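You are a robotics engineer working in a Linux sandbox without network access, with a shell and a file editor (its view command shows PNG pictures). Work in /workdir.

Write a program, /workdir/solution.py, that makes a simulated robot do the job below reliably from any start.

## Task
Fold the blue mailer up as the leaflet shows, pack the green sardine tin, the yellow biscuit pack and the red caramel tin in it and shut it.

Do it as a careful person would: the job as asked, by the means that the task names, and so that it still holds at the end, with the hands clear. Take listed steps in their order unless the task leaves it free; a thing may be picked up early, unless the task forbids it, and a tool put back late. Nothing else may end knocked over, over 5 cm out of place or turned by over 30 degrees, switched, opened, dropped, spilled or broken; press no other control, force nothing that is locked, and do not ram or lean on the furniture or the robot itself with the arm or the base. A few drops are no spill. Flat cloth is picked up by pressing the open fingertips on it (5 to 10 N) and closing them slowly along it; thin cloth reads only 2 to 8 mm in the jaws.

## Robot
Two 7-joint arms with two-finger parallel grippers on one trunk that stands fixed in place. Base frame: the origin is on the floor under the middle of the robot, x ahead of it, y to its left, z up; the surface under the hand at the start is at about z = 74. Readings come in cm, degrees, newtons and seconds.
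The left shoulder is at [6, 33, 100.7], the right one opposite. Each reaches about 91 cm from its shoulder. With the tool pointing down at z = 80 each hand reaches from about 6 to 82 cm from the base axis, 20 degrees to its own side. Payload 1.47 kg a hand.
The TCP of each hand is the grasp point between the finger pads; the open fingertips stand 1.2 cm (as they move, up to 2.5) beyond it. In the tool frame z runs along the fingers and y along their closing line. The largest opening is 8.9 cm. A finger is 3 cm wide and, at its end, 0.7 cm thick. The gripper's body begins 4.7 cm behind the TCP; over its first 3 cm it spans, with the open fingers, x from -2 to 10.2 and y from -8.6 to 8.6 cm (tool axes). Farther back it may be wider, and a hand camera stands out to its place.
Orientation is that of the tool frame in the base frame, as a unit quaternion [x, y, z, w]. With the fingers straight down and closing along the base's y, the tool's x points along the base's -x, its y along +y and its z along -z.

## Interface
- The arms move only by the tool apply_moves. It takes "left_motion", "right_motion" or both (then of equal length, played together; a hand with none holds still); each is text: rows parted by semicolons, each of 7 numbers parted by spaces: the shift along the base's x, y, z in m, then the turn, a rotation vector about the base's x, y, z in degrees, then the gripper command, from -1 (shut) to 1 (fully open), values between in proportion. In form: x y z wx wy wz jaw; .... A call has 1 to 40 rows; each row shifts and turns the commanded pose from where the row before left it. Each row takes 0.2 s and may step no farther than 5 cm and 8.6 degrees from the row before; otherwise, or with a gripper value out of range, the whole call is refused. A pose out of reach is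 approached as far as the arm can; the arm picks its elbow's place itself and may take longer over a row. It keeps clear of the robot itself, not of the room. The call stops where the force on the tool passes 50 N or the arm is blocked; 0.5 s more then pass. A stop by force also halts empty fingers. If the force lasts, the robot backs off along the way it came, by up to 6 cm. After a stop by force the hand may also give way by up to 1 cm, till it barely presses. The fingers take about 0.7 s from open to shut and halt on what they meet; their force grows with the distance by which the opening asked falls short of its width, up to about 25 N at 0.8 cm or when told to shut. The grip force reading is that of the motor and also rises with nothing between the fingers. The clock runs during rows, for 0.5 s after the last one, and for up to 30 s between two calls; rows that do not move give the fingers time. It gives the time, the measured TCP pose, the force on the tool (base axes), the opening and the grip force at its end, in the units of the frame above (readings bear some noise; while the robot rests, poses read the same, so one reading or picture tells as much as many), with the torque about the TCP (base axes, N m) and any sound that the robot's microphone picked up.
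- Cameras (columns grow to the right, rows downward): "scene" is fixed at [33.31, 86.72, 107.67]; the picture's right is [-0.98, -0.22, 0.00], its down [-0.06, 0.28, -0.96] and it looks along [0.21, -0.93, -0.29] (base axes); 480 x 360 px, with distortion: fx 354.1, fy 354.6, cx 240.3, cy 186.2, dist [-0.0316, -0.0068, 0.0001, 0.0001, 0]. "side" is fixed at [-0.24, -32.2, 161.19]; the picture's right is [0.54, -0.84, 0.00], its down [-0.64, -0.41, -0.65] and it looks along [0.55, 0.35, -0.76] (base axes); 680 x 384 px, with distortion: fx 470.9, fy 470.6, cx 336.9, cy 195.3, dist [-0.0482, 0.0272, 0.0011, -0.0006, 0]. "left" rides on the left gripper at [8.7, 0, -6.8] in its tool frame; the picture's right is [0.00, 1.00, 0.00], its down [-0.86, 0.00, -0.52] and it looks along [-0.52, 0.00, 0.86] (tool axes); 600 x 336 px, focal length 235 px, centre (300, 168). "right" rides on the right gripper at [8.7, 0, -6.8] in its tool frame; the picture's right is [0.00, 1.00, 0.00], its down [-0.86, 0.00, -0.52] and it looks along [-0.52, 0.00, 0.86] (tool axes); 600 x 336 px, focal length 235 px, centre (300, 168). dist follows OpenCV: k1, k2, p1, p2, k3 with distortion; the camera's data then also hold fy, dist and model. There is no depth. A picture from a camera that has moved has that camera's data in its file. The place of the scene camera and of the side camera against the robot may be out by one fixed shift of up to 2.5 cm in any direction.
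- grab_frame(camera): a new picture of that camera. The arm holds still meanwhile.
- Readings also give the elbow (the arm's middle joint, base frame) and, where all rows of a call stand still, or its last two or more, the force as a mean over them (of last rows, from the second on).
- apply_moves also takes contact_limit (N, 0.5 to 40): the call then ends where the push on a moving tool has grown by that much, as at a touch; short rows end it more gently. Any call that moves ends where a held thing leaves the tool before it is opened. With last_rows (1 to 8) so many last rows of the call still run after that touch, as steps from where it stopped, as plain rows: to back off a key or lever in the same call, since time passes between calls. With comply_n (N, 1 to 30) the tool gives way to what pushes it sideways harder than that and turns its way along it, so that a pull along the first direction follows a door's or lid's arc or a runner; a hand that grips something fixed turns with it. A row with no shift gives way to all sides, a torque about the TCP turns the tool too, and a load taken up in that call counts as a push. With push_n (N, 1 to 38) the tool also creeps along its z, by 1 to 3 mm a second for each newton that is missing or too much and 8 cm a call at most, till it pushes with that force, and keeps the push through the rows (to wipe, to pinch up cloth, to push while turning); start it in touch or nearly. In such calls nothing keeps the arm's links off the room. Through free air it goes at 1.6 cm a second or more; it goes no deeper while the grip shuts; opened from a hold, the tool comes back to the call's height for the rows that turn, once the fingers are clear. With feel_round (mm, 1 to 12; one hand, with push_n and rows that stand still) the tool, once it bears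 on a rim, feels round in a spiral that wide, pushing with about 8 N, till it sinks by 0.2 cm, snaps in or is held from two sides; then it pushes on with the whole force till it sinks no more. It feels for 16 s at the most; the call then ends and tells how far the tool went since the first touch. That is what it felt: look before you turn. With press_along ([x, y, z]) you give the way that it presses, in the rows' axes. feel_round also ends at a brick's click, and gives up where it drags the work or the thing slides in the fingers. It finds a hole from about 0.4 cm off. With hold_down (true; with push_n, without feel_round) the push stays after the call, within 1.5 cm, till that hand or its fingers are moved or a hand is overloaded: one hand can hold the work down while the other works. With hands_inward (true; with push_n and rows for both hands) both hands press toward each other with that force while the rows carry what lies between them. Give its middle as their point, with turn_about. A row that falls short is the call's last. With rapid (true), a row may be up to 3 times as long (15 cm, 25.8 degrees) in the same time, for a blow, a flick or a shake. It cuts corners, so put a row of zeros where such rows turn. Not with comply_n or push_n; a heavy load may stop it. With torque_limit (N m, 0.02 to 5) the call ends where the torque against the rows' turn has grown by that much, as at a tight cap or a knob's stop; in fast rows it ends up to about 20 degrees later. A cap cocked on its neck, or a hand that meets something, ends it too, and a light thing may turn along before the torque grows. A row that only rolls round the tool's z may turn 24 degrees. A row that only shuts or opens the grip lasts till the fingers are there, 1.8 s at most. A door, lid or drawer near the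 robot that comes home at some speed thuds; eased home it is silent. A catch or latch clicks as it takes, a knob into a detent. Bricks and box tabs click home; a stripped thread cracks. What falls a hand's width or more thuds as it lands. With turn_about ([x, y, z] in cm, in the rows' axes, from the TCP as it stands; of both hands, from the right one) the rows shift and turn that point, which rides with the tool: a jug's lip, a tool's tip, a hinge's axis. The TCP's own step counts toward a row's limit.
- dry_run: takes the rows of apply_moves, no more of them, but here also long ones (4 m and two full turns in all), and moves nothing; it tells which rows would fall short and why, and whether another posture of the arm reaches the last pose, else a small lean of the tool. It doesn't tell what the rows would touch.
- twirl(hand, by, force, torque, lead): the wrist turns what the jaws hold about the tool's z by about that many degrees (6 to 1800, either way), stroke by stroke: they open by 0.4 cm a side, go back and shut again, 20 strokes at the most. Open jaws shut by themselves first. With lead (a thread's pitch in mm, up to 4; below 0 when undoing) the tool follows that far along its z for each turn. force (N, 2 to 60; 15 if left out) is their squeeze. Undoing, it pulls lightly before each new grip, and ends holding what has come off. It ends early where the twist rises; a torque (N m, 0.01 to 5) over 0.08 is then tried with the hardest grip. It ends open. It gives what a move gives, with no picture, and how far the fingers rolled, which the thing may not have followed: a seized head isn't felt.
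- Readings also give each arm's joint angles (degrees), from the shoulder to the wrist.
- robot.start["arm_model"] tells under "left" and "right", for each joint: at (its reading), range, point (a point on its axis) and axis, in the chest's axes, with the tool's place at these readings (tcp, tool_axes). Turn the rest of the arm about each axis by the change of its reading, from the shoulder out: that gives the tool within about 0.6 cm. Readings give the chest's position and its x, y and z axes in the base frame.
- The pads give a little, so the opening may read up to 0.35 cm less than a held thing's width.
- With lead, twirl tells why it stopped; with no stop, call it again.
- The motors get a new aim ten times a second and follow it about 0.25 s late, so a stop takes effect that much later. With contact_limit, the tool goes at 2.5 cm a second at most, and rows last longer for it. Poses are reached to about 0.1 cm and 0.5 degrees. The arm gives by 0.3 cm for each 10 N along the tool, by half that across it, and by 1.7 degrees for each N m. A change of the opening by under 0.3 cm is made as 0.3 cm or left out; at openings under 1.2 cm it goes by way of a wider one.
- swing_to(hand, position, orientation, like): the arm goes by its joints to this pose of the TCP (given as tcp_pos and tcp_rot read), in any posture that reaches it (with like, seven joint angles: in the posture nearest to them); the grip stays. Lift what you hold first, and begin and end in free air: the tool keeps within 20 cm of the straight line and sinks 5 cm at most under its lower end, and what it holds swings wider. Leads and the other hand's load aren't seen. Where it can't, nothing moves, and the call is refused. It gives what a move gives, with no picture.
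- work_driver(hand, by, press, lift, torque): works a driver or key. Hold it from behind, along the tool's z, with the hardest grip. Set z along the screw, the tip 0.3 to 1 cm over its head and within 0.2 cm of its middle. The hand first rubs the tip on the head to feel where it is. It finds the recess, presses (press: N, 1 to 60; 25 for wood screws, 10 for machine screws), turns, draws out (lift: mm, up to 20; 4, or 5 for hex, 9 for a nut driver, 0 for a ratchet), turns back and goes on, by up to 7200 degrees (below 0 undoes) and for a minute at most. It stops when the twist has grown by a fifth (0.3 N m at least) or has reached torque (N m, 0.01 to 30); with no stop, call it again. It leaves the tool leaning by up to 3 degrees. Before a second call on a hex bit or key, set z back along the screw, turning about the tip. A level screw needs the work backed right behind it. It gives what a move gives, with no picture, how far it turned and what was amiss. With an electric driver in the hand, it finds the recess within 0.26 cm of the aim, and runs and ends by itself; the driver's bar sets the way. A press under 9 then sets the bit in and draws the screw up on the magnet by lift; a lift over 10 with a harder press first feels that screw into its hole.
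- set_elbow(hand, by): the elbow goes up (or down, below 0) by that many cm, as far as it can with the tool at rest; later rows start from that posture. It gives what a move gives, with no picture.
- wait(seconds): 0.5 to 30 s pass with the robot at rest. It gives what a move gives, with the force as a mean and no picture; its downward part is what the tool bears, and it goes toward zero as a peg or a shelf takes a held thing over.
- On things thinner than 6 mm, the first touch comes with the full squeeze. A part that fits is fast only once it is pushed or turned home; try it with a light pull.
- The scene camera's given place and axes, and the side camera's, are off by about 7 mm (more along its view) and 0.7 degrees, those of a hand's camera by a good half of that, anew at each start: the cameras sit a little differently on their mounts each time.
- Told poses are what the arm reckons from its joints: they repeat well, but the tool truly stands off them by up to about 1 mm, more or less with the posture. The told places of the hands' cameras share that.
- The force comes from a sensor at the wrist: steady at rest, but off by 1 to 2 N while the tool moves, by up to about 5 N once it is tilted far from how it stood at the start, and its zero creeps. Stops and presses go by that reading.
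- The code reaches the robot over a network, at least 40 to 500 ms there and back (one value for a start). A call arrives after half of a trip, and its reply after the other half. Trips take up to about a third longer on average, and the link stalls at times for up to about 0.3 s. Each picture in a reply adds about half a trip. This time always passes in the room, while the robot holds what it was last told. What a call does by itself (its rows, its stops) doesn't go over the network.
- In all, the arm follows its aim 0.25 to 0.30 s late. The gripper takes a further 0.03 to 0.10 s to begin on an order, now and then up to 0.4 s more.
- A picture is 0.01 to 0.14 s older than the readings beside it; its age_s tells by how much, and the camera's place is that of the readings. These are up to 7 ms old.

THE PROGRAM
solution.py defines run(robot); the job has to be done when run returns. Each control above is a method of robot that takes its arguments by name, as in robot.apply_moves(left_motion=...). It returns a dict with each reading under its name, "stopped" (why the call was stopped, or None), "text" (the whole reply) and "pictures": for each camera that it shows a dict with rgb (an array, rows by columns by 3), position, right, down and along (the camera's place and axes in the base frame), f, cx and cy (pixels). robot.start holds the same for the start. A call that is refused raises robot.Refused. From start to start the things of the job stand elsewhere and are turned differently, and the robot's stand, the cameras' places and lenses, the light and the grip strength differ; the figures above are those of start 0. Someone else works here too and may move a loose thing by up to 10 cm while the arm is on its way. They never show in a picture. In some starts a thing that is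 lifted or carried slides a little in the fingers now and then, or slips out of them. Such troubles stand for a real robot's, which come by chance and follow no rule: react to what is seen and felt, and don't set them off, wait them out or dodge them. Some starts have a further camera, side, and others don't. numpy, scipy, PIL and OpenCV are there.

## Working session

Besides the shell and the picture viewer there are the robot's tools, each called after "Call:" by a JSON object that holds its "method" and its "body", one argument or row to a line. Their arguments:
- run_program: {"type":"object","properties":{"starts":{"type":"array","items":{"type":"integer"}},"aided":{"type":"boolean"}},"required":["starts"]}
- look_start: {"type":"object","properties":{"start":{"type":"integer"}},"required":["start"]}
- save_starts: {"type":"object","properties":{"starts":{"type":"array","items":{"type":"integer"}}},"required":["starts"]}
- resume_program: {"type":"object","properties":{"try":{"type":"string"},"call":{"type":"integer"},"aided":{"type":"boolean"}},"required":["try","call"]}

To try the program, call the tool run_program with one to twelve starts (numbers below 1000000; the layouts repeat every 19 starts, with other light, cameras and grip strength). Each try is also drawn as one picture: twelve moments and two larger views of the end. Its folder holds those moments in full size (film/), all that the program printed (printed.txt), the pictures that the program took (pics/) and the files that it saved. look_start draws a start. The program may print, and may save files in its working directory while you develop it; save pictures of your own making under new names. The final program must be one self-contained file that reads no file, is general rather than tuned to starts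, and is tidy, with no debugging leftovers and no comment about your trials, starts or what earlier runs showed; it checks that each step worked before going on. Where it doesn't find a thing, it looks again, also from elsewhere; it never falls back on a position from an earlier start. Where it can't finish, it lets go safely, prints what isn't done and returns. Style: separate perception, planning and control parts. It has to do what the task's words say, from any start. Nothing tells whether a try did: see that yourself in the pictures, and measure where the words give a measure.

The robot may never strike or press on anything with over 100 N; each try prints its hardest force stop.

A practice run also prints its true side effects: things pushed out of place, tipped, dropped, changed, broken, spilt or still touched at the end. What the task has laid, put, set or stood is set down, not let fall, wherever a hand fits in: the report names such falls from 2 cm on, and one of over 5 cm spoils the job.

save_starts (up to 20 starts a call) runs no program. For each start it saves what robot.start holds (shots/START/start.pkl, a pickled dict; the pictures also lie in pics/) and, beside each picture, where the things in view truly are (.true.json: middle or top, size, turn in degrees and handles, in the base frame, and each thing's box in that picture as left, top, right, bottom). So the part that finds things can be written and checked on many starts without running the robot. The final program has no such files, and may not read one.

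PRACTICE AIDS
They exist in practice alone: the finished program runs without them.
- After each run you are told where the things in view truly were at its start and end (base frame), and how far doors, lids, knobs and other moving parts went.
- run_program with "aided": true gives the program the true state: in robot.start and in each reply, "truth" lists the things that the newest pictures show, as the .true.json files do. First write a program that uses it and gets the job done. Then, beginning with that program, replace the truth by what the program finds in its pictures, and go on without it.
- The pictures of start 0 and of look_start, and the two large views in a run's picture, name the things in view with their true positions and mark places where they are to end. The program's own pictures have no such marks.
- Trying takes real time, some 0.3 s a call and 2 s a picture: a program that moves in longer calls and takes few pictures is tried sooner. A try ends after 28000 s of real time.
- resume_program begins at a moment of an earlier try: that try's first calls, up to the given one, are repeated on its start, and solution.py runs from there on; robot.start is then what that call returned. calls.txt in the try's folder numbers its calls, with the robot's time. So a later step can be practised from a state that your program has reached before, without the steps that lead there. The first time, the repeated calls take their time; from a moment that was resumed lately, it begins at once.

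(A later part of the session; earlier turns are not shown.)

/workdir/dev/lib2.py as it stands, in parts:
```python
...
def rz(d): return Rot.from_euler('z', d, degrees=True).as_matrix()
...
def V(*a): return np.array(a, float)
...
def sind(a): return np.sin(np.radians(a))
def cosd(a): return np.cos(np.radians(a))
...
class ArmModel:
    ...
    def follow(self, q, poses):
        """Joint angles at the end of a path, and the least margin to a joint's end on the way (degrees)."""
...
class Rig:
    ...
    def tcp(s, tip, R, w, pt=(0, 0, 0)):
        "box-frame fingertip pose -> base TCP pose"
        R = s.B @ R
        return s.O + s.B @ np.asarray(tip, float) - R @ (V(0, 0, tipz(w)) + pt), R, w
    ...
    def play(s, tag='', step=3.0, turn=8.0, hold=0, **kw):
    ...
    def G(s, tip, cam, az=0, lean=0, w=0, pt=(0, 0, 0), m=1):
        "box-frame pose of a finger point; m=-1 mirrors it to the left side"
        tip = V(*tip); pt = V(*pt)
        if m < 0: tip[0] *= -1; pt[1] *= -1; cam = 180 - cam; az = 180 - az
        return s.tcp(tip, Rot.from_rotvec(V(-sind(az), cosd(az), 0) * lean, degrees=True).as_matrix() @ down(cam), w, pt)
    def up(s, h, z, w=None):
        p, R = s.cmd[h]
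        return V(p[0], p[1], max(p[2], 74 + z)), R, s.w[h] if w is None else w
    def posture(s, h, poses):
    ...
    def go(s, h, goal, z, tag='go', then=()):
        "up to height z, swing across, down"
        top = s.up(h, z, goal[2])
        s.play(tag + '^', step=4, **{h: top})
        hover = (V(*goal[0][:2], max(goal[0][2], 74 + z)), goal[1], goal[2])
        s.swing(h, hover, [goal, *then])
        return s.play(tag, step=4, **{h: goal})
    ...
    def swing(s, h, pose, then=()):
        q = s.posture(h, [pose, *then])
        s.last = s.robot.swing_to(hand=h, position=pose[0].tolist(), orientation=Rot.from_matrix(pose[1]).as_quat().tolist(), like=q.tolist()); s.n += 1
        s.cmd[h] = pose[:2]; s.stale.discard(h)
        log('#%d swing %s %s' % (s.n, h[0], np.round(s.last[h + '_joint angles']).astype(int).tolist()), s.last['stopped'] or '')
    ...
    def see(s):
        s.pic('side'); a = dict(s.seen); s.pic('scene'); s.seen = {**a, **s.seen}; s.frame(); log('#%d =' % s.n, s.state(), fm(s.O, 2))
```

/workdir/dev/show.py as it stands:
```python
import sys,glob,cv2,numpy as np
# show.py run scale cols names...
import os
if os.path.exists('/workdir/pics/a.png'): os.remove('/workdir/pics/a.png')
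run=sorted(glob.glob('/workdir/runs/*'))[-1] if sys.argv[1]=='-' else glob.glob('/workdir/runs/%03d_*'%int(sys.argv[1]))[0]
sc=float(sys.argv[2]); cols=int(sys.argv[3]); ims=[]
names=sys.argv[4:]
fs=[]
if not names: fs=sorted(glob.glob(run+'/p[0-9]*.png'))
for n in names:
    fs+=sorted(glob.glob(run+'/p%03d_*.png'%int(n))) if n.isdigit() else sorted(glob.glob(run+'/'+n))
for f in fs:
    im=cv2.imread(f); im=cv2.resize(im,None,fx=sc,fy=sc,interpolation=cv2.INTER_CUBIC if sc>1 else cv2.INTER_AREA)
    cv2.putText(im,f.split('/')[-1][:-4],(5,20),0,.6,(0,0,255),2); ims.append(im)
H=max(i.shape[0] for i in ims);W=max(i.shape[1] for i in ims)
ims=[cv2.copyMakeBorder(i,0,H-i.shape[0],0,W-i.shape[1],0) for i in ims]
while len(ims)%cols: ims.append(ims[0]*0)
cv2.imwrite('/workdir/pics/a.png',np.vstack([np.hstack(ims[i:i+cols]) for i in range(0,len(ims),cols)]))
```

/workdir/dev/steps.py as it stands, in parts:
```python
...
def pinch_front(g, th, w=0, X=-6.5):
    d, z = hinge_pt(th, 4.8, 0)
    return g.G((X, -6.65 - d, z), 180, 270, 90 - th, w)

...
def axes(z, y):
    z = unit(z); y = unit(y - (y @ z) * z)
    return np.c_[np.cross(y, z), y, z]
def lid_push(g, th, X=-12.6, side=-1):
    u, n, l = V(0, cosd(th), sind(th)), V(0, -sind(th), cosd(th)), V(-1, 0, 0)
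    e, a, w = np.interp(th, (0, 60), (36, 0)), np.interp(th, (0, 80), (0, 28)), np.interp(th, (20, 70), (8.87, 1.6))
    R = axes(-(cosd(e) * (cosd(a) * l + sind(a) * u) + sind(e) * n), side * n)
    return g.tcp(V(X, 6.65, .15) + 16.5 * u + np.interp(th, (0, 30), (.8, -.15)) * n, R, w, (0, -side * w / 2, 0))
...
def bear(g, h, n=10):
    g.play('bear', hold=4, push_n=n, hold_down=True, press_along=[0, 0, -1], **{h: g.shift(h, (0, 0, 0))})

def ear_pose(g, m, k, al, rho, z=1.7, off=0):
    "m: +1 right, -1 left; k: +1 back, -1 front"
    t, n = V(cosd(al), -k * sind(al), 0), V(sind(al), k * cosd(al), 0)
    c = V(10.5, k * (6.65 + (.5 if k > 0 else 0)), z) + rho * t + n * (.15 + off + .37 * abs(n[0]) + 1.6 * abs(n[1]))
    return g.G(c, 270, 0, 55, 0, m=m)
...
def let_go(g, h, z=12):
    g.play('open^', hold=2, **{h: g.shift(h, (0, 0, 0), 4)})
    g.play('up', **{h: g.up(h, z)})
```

View /workdir/pics/a.png

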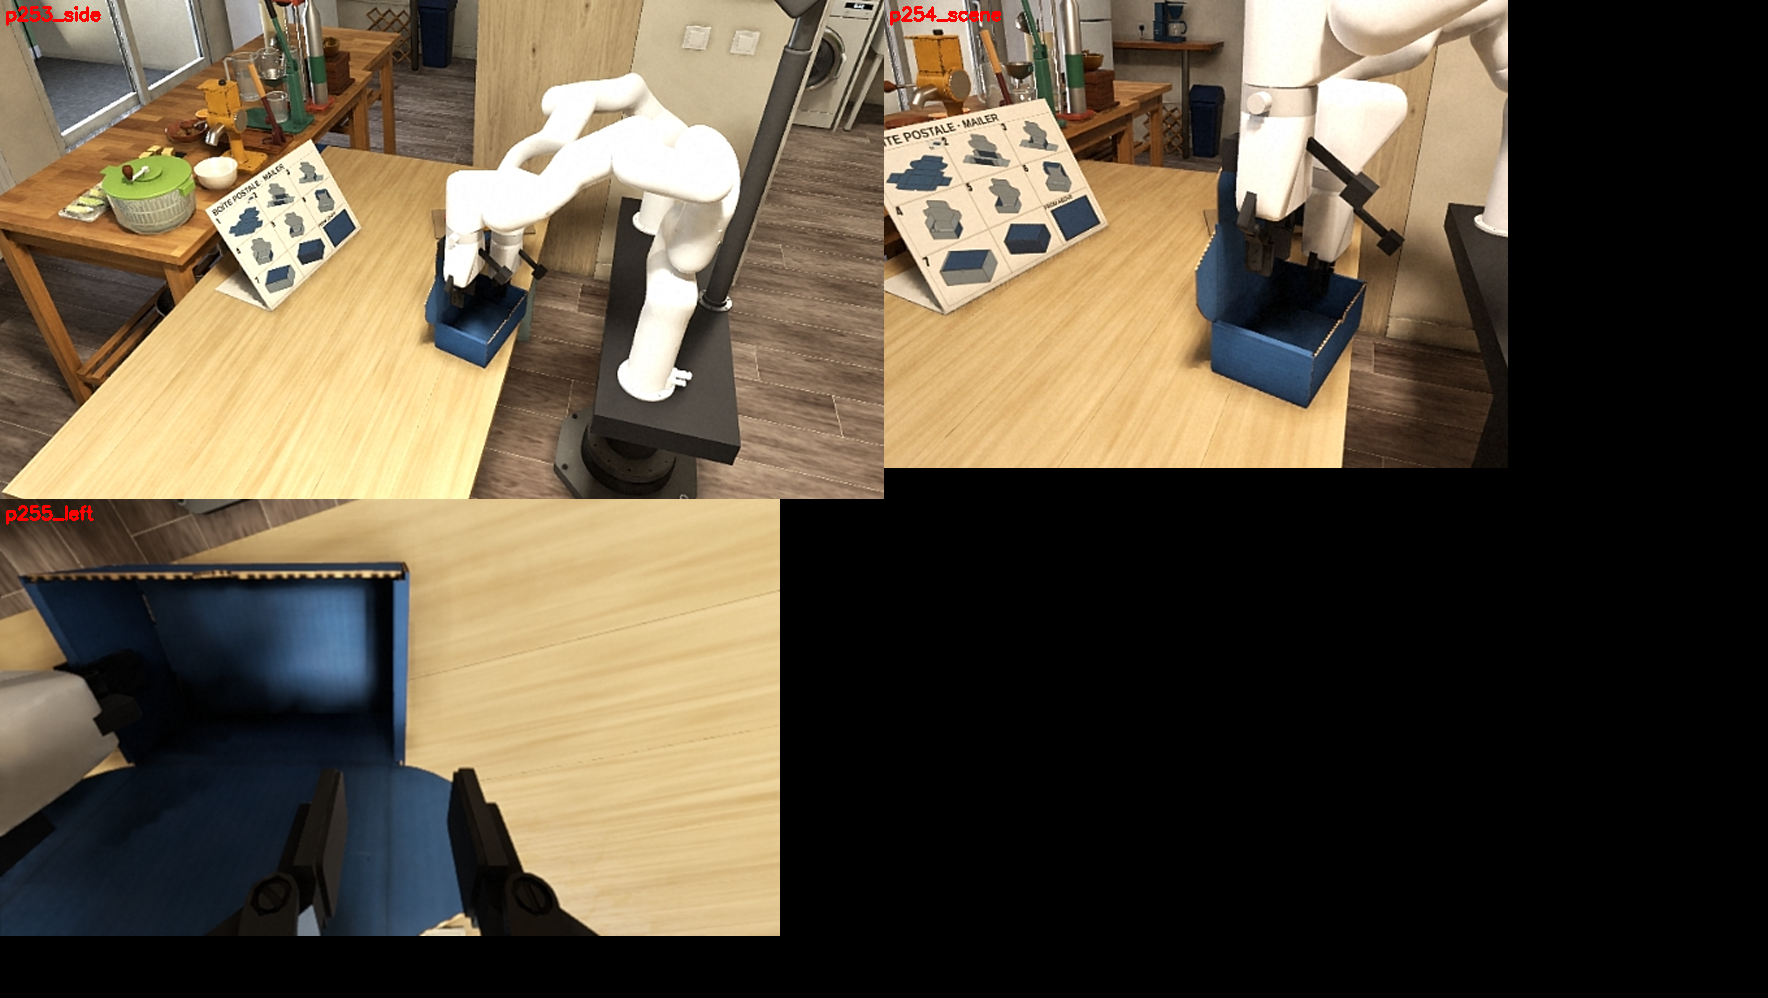

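```bash
cd /workdir; cat >> dev/steps.py <<'E'

def hold_wall(g, h, m):
    g.go(h, g.G((10.47, -2.5, 10), 270, w=4, m=m), 12, 'go^')
    g.play('hold', hold=3, **{h: [g.G((10.47, -2.5, 4.2), 270, w=4, m=m), g.G((10.47, -2.5, 4.2), 270, w=0, m=m)]}); bear(g, h, 8)
def tuck_pose(g, m, th, w, X=5.2):
    t = V(0, -sind(th), cosd(th)); z = V(-m, 0, 0)
    return g.tcp(V(m * X, 6.85, 20.6) + 4.2 * t, axes(z, np.cross(z, t)), w)
def fold_tuck(g, h, m, top=112):
    arc = [tuck_pose(g, m, th, 1.0) for th in np.linspace(0, top, 15)]
    g.play('clear^', **{h: [g.up(h, 14), g.G((22, -3, 20), 270, w=5, m=m)]})
    g.swing(h, tuck_pose(g, m, 0, 5, 20), arc)
    g.play('in', hold=2, **{h: [tuck_pose(g, m, 0, 5), arc[0]]})
    g.play('tuck', **{h: arc})
    g.play('out', **{h: [tuck_pose(g, m, 70, 3), tuck_pose(g, m, 70, 3, 20)]})
def wing_pose(g, m, al, rho, off=0):
    t, n = V(cosd(al), -sind(al), 0), V(sind(al), cosd(al), 0)
    c = V(9.7, 6.85, 15) + rho * t + n * (.15 + off + .17 * abs(n[0]) + 1.6 * abs(n[1]))
    return g.G(c, 270, 0, 75, 0, m=m)
def fold_wing(g, h, m, top=180):
    arc = [wing_pose(g, m, al, np.interp(al, (0, 80, 150), (5, 4.5, 5.4))) for al in np.linspace(0, top, 19)]
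    g.swing(h, wing_pose(g, m, 0, 12, 2.5), arc)
    g.play('in^', **{h: wing_pose(g, m, 0, 5, 2.5)})
    g.play('wing', step=1.2, **{h: arc})
    g.robot.wait(seconds=3); g.n += 1
    g.play('out', step=1.5, **{h: arc[-2:8:-2] + [wing_pose(g, m, 90, 4.5, 10)]})
E
./X <<'E'
def main(robot):
    g = Rig(robot, 254); g.see()
    fold_tuck(g, 'left', -1); g.see()
    fold_wing(g, 'left', -1); g.see()
    hold_wall(g, 'left', -1); let_go(g, 'right', 14)
    g.play('clear^', right=g.G((22, -3, 20), 270, w=0))
    g.see()
    fold_wing(g, 'right', 1); g.see()
E
```

```text
(no output)
```

Call:
{"method": "resume_program", "body": {
  "try": "049_start7",
  "call": 254,
  "aided": true
}}

```text
start 7: the program ran to its end; ended at 527 s after 6 calls; force stops 0; side effects: gift mailer flap is still touched; gift mailer right side is still touched; gift mailer right inner is still touched; picture: runs/050_start7/film.png
truly, at the start (base frame, cm): blue mailer middle [53.8, 21.2, 74.1], turned -96.0 degrees; green sardine tin middle [47.0, -22.1, 76.0], turned -68.0 degrees; blue mailer inside top [54.2, 21.2, 74.3], turned -96.0 degrees; yellow biscuit pack middle [55.8, -18.5, 76.0], turned -68.0 degrees; red caramel tin middle [64.4, -15.0, 76.0], turned -68.0 degrees; blue mailer front wall middle [43.5, 22.4, 74.1], turned to 0.0 degrees (shut 90.0, open 0.0); blue mailer right front ear middle [42.2, 8.9, 74.1], turned to -0.0 degrees (shut 90.0, open 0.0); goods board middle [56.2, -18.3, 74.5], turned -68.0 degrees; blue mailer right outer wall middle [52.3, 6.7, 74.1], turned to 0.0 degrees (shut 90.0, open 0.0); blue mailer right wall top middle [51.8, 2.7, 74.1], turned to 0.0 degrees (shut 90.0, open 0.0); blue mailer right inner wall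 middle [51.4, -1.3, 74.1], turned to 0.0 degrees (shut 90.0, open 0.0); blue mailer left front ear middle [45.1, 35.8, 74.1], turned to -0.0 degrees (shut 90.0, open 0.0); blue mailer back wall middle [64.2, 20.1, 74.1], turned to -0.0 degrees (shut 90.0, open 0.0); blue mailer right back ear middle [62.6, 6.7, 74.1], turned to 0.0 degrees (shut 90.0, open 0.0); blue mailer left outer wall middle [55.4, 35.8, 74.1], turned to 0.0 degrees (shut 90.0, open 0.0); blue mailer left wall top middle [55.8, 39.8, 74.1], turned to 0.0 degrees (shut 90.0, open 0.0)
truly, at the end (base frame, cm): blue mailer middle [44.3, 28.1, 74.1], turned -101.0 degrees; blue mailer inside top [44.7, 28.0, 74.3], turned -101.0 degrees; yellow biscuit pack middle [55.8, -18.5, 76.0], turned -68.0 degrees; blue mailer right wall top middle [42.3, 17.7, 81.7], turned to 78.7 degrees (shut 90.0, open 0.0); blue mailer right inner wall middle [42.4, 18.1, 78.1], turned to 101.5 degrees (shut 90.0, open 0.0); blue mailer right outer wall middle [42.3, 17.4, 77.9], turned to 89.7 degrees (shut 90.0, open 0.0); blue mailer right front ear middle [38.7, 18.5, 77.8], turned to 89.6 degrees (shut 90.0, open 0.0); blue mailer right back ear middle [45.9, 17.0, 77.8], turned to 89.6 degrees (shut 90.0, open 0.0); blue mailer tuck flap middle [48.6, 27.2, 95.5], turned to 77.9 degrees (shut 90.0, open 0.0); blue mailer left lid wing middle [54.3, 38.8, 88.1], turned to -11.6 degrees (shut 90.0, open 0.0); blue mailer right lid wing middle [49.0, 14.4, 88.2], turned to 0.0 degrees (shut 90.0, open 0.0); blue mailer lid middle [51.4, 26.7, 88.1], turned to -3.8 degrees (shut 90.0, open 0.0); blue mailer front wall middle [37.8, 29.3, 77.9], turned to 89.3 degrees (shut 90.0, open 0.0); blue mailer back wall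 middle [50.9, 26.8, 77.9], turned to 89.6 degrees (shut 90.0, open 0.0); blue mailer left wall top middle [46.4, 38.4, 81.7], turned to 79.2 degrees (shut 90.0, open 0.0); blue mailer left back ear middle [49.9, 37.7, 77.8], turned to 89.6 degrees (shut 90.0, open 0.0)
truly, parts that move: blue mailer front wall turns from 90 (shut) to 0 (open) degrees: 0 at the start, 0 to 90.6 on the way, 89.3 at the end; blue mailer right front ear turns from 90 (shut) to 0 (open) degrees: -0 at the start, -0 to 89.8 on the way, 89.6 at the end; blue mailer right outer wall turns from 90 (shut) to 0 (open) degrees: 0 at the start, 0 to 90.2 on the way, 89.7 at the end; blue mailer right wall top turns from 90 (shut) to 0 (open) degrees: 0 at the start, 0 to 80.4 on the way, 78.7 at the end; blue mailer right inner wall turns from 90 (shut) to 0 (open) degrees: 0 at the start, 0 to 101.5 on the way, 101.5 at the end; blue mailer left front ear turns from 90 (shut) to 0 (open) degrees: -0 at the start, -0 to 90.1 on the way, 89.6 at the end; blue mailer back wall turns from 90 (shut) to 0 (open) degrees: -0 at the start, -0 to 89.6 on the way, 89.6 at the end; blue mailer right back ear turns from 90 (shut) to 0 (open) degrees: 0 at the start, 0 to 89.8 on the way, 89.6 at the end
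```

```bash
cd /workdir; ./L 300; python3 dev/show.py - 1 3
```

```text
#256 = F=89 B=89 rfe=90 rbe=90 lo=90 lt=79 li=100 ro=90 rt=79 ri=101 L=-1 lw=10 box=(45.4,27.7,74.2) y-105 t0 (45.44,27.74,74.00)
 margin left -69.8 [ -44. 79. 30. 26. 48. 135. -107.]
#258 swing l [-44, 80, 32, 25, 46, 134, -106] 
#259 in t=523 l:(-5.2,6.8,24.8) e(.01,-.03,.00) f(.3,-.2,-.4) r:f(2,0,10) | F=89 B=89 rfe=90 lbe=90 rbe=90 lt=79 li=100 ro=90 rt=79 ri=101 lw=-12 box=(45.5,27.7,74.2) y-105 t0 
#260 tuck t=527 l:(-5.4,3.0,21.5) e(-.26,-.04,2.40) f(.3,12.9,27.3) r:f(8,-8,9) | F=89 B=90 rfe=90 lbe=90 rbe=90 lt=79 li=100 ro=90 rt=79 ri=102 L=-4 T=78 lw=-12 box=(44.3,28.1,74.1) y-101 t0 ['left hand out of reach, approached as far as the arm can: row 14 (row 14: joint 2, 7 at its end (1 is at t
HALT
```

```bash
cd /workdir; python3 -c "
import pickle,numpy as np
s=pickle.load(open('shots/0/start.pkl','rb'))
np.set_printoptions(precision=2,suppress=True)
for h in ('left','right'):
    m=s['arm_model'][h]
    for k in m: print(h,k,np.array(m[k]).tolist())
"; tail -2 runs/050*/log.txt; cat dev/kin.py | head -50
```

```text
left at [1.31, 11.86, 16.82, 101.44, -3.67, 67.23, -160.83]
left range [[-175.0, 175.0], [-116.0, 118.0], [-175.0, 175.0], [-3.0, 181.0], [-175.0, 175.0], [-95.0, 178.0], [-175.0, 175.0]]
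left point [[6.0, 33.0, 0.0], [6.0, 33.0, 0.0], [12.02, 32.86, 28.67], [16.9, 31.23, 27.64], [49.71, 20.32, 21.53], [49.71, 20.32, 21.53], [56.89, 17.81, 11.83]]
left axis [[0.0, 0.0, -1.0], [0.0229, 0.9997, 0.0], [-0.2054, 0.0047, -0.9787], [0.3051, 0.9505, -0.0595], [-0.8707, 0.3037, 0.3868], [0.3292, 0.9443, -0.0004], [-0.0001, 0.0004, 1.0]]
left slides [False, False, False, False, False, False, False]
left tcp [56.89, 17.8, -3.15]
left tool_axes [[-1.0, 0.0008, -0.0001], [0.0008, 1.0, -0.0004], [0.0001, -0.0004, -1.0]]
right at [88.4, -39.79, -60.72, 120.58, -34.11, 83.05, -140.7]
right range [[-175.0, 175.0], [-116.0, 118.0], [-175.0, 175.0], [-3.0, 181.0], [-175.0, 175.0], [-95.0, 178.0], [-175.0, 175.0]]
right point [[6.0, -33.0, 0.0], [6.0, -33.0, 0.0], [5.48, -51.74, 22.51], [10.11, -49.9, 24.16], [39.8, -31.28, 26.36], [39.8, -31.28, 26.36], [45.67, -26.46, 16.66]]
right axis [[0.0, 0.0, 1.0], [-0.9996, 0.0279, 0.0], [-0.0179, -0.6397, 0.7684], [-0.4702, 0.6836, 0.5582], [0.7688, 0.6279, -0.1214], [-0.6324, 0.7746, 0.0018], [-0.0015, 0.0011, -1.0]]
right slides [False, False, False, False, False, False, False]
right tcp [45.65, -26.44, 1.68]
right tool_axes [[-1.0, 0.0013, 0.0015], [0.0013, 1.0, 0.0011], [-0.0015, 0.0011, -1.0]]
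#260 tuck t=527 l:(-5.4,3.0,21.5) e(-.26,-.04,2.40) f(.3,12.9,27.3) r:f(8,-8,9) | F=89 B=90 rfe=90 lbe=90 rbe=90 lt=79 li=100 ro=90 rt=79 ri=102 L=-4 T=78 lw=-12 box=(44.3,28.1,74.1) y-101 t0 ['left hand out of reach, approached as far as the arm can: row 14 (row 14: joint 2, 7 at its end (1 is at the shoulder); short by 0.5 cm and 5.0 degrees)', 'the right wrist leant on something, up to 25 N']
HALT

class ArmModel:
    """Forward and inverse kinematics of one arm from the screw axes that the robot reports."""

    def __init__(self, start, hand):
        model = start['arm_model'][hand]
        chest = np.array(start['chest position'], float)
        self.at = np.radians(model['at'])
        self.limits = np.radians(model['range'])
        self.points = np.array(model['point'], float) + chest
        self.axes = np.array([unit(a) for a in model['axis']])
        self.tcp = np.array(model['tcp'], float) + chest
        self.tool = Rot.from_matrix(np.array(model['tool_axes'], float).T).as_matrix()

    def forward(self, q):
        """Tool position and rotation, and each joint's point and axis, at joint angles q (radians)."""
        turns = Rot.from_rotvec(self.axes * (q - self.at)[:, None]).as_matrix()
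        R, t = np.eye(3), np.zeros(3)
        points, axes = np.empty((7, 3)), np.empty((7, 3))
        for i in range(7):
            points[i], axes[i] = R @ self.points[i] + t, R @ self.axes[i]
            R = R @ turns[i]
            t = points[i] - R @ self.points[i]
        return R @ self.tcp + t, R @ self.tool, points, axes

    def solve(self, q, p, R, rounds=12):
        """Joint angles near q that give the pose, and what is left of the error (cm)."""
        for _ in range(rounds):
            here, turned, points, axes = self.forward(q)
            error = np.r_[p - here, 20 * Rot.from_matrix(R @ turned.T).as_rotvec()]
            if np.linalg.norm(error) < 0.05:
                break
            J = np.c_[np.cross(axes, here - points), 20 * axes].T
            q = q + J.T @ np.linalg.solve(J @ J.T + 2 * np.eye(6), error)
        return q, np.linalg.norm(error)

    def follow(self, q, poses):
        """Joint angles at the end of a path, and the least margin to a joint's end on the way (degrees)."""
        margin = 180.0
        for p, R in poses:
            q, error = self.solve(q, p, R)
            room = np.degrees(np.minimum(q - self.limits[:, 0], self.limits[:, 1] - q).min())
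            margin = min(margin, room, 180.0 if error < 0.3 else -10 * error)
        return q, margin
```

```bash
cd /workdir; cat > dev/ik1.py <<'E'
import os; os.chdir('/tmp')
exec(open('/workdir/dev/lib2.py').read()); exec(open('/workdir/dev/steps.py').read())
class Fake: start = pickle.load(open('/workdir/shots/7/start.pkl','rb'))
g = Rig(Fake())
def ev(h, poses):
    q = np.radians(g.posture(h, poses)); arm = g.arm[h]; m = 180; j4 = 180; Q = []
    for p, R, *_ in poses:
        q, mm = arm.follow(q, [(p, R)]); m = min(m, mm); Q.append(np.degrees(q))
    Q = np.array(Q)
    return '%4.0f J4>%3.0f J5 %4.0f J6 %4.0f J7 %4.0f..%4.0f' % (m, Q[:, 3].min(), Q[np.abs(Q[:, 4]).argmax(), 4], Q[:, 5].max(), Q[:, 6].min(), Q[:, 6].max())
def sets():
    return dict(
      shovel=('left', [lid_push(g, 0, -22)] + [lid_push(g, th) for th in range(0, 141, 20)]),
      Fover=('left', [pinch_front(g, th) for th in range(90, 139, 12)]),
      lear=('left', [ear_pose(g, -1, k, al, 4.5) for k in (-1, 1) for al in (0, 70, 140)]),
      rear=('right', [ear_pose(g, 1, k, al, 4.5) for k in (-1, 1) for al in (0, 70, 140)]),
      lroll=('left', [g.G((27, 0, 1), 270, 0, l, m=-1) for l in (0, 20, 40)] + [g.G((x, 0, 8), 270, 0, l, m=-1) for x, l in ((20, 45), (10, 30), (6, 20), (10, 0))]),
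      rroll=('right', [g.G((27, 0, 1), 270, 0, l) for l in (0, 20, 40)] + [g.G((x, 0, 8), 270, 0, l) for x, l in ((20, 45), (10, 30), (6, 20), (10, 0))]),
      rF=('right', [g.G((6, -6.65, 4.6), 0)]),
      lwing=('left', [wing_pose(g, -1, al, 5) for al in range(0, 181, 45)]),
      rwing=('right', [wing_pose(g, 1, al, 5) for al in range(0, 181, 45)]),
      tuck=('right', [tuck_pose(g, 1, th, 1) for th in range(0, 113, 16)]),
      pack=('right', [g.G((x, 0, z), 270, w=5) for x, z in ((0, 14), (2, 1), (-3, 1))]),
      )
import sys
for x, y, yaw in eval(sys.argv[1]):
    g.O = V(x, y, 74); g.B = rz(yaw); print('==', x, y, yaw)
    for k, (h, poses) in sets().items():
        if len(sys.argv) < 3 or k in sys.argv[2:]: print('  %-7s' % k, ev(h, poses))
E
python3 dev/ik1.py "[(45,27,-105),(44,30,-100),(45,35,-100),(44,18,-100)]"
```

```text
== 45 27 -105
  shovel   -75 J4>-78 J5   14 J6  159 J7   20.. 156
  Fover     27 J4> 96 J5   -9 J6   92 J7   72..  83
  lear      51 J4> 76 J5   42 J6   92 J7  107.. 124
  rear      24 J4>111 J5  151 J6   37 J7  104.. 123
  lroll     15 J4> 83 J5   26 J6   86 J7  120.. 160
  rroll     26 J4> 87 J5  -17 J6   57 J7 -146..-106
  rF        21 J4> 81 J5   22 J6   58 J7  154.. 154
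  lwing     42 J4> 62 J5   51 J6  118 J7  122.. 133
  rwing     38 J4>114 J5  137 J6   52 J7  112.. 118
  tuck     -85 J4>119 J5  150 J6   73 J7 -260..-147
  pack     -18 J4> 12 J5    0 J6   89 J7 -109..-107
== 44 30 -100
  shovel   -77 J4>-80 J5   33 J6  159 J7   29.. 157
  Fover     24 J4>100 J5   -8 J6   90 J7   73..  84
  lear      54 J4> 81 J5   43 J6   92 J7  104.. 121
  rear      32 J4>105 J5  143 J6   34 J7  106.. 127
  lroll     15 J4> 87 J5   27 J6   85 J7  118.. 160
  rroll     28 J4> 79 J5  -18 J6   60 J7 -147..-109
  rF        13 J4> 75 J5   -0 J6   58 J7  162.. 162
  lwing     45 J4> 68 J5   51 J6  117 J7  120.. 130
  rwing     45 J4>107 J5  130 J6   52 J7  115.. 121
  tuck     -81 J4>112 J5  147 J6   74 J7 -256..-143
  pack     -41 J4> 34 J5    0 J6   79 J7 -112..-110
== 45 35 -100
  shovel   -73 J4>-70 J5   10 J6  160 J7   16.. 153
  Fover     28 J4> 97 J5  -11 J6   91 J7   65..  79
  lear      52 J4> 66 J5   41 J6   99 J7  104.. 123
  rear      33 J4> 94 J5  142 J6   34 J7  113.. 134
  lroll     21 J4> 72 J5   25 J6   91 J7  119.. 154
  rroll     41 J4> 57 J5  -21 J6   70 J7 -130..-106
  rF        20 J4> 48 J5   25 J6   72 J7  155.. 155
  lwing     39 J4> 47 J5   51 J6  125 J7  121.. 136
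  rwing     44 J4> 96 J5  131 J6   47 J7  116.. 123
  tuck     -76 J4>101 J5  152 J6   70 J7 -251..-141
  pack    -225 J4> 13 J5    0 J6   93 J7 -110..-109
== 44 18 -100
  shovel    29 J4> 39 J5   57 J6  106 J7  -31.. 146
  Fover     25 J4> 97 J5    1 J6   92 J7   92..  93
  lear      51 J4> 98 J5   52 J6   79 J7  107.. 123
  rear      33 J4>124 J5  132 J6   46 J7  105.. 122
  lroll     -2 J4>109 J5   34 J6   75 J7  121.. 177
  rroll    -57 J4>108 J5   79 J6   49 J7 -232..-118
  rF        18 J4>108 J5   -0 J6   45 J7  157.. 157
  lwing     47 J4> 91 J5   59 J6  104 J7  121.. 128
  rwing     42 J4>125 J5  120 J6   62 J7  116.. 121
  tuck     -89 J4>128 J5  132 J6   81 J7 -264..-145
  pack      57 J4> 74 J5    0 J6   67 J7 -118..-115
```

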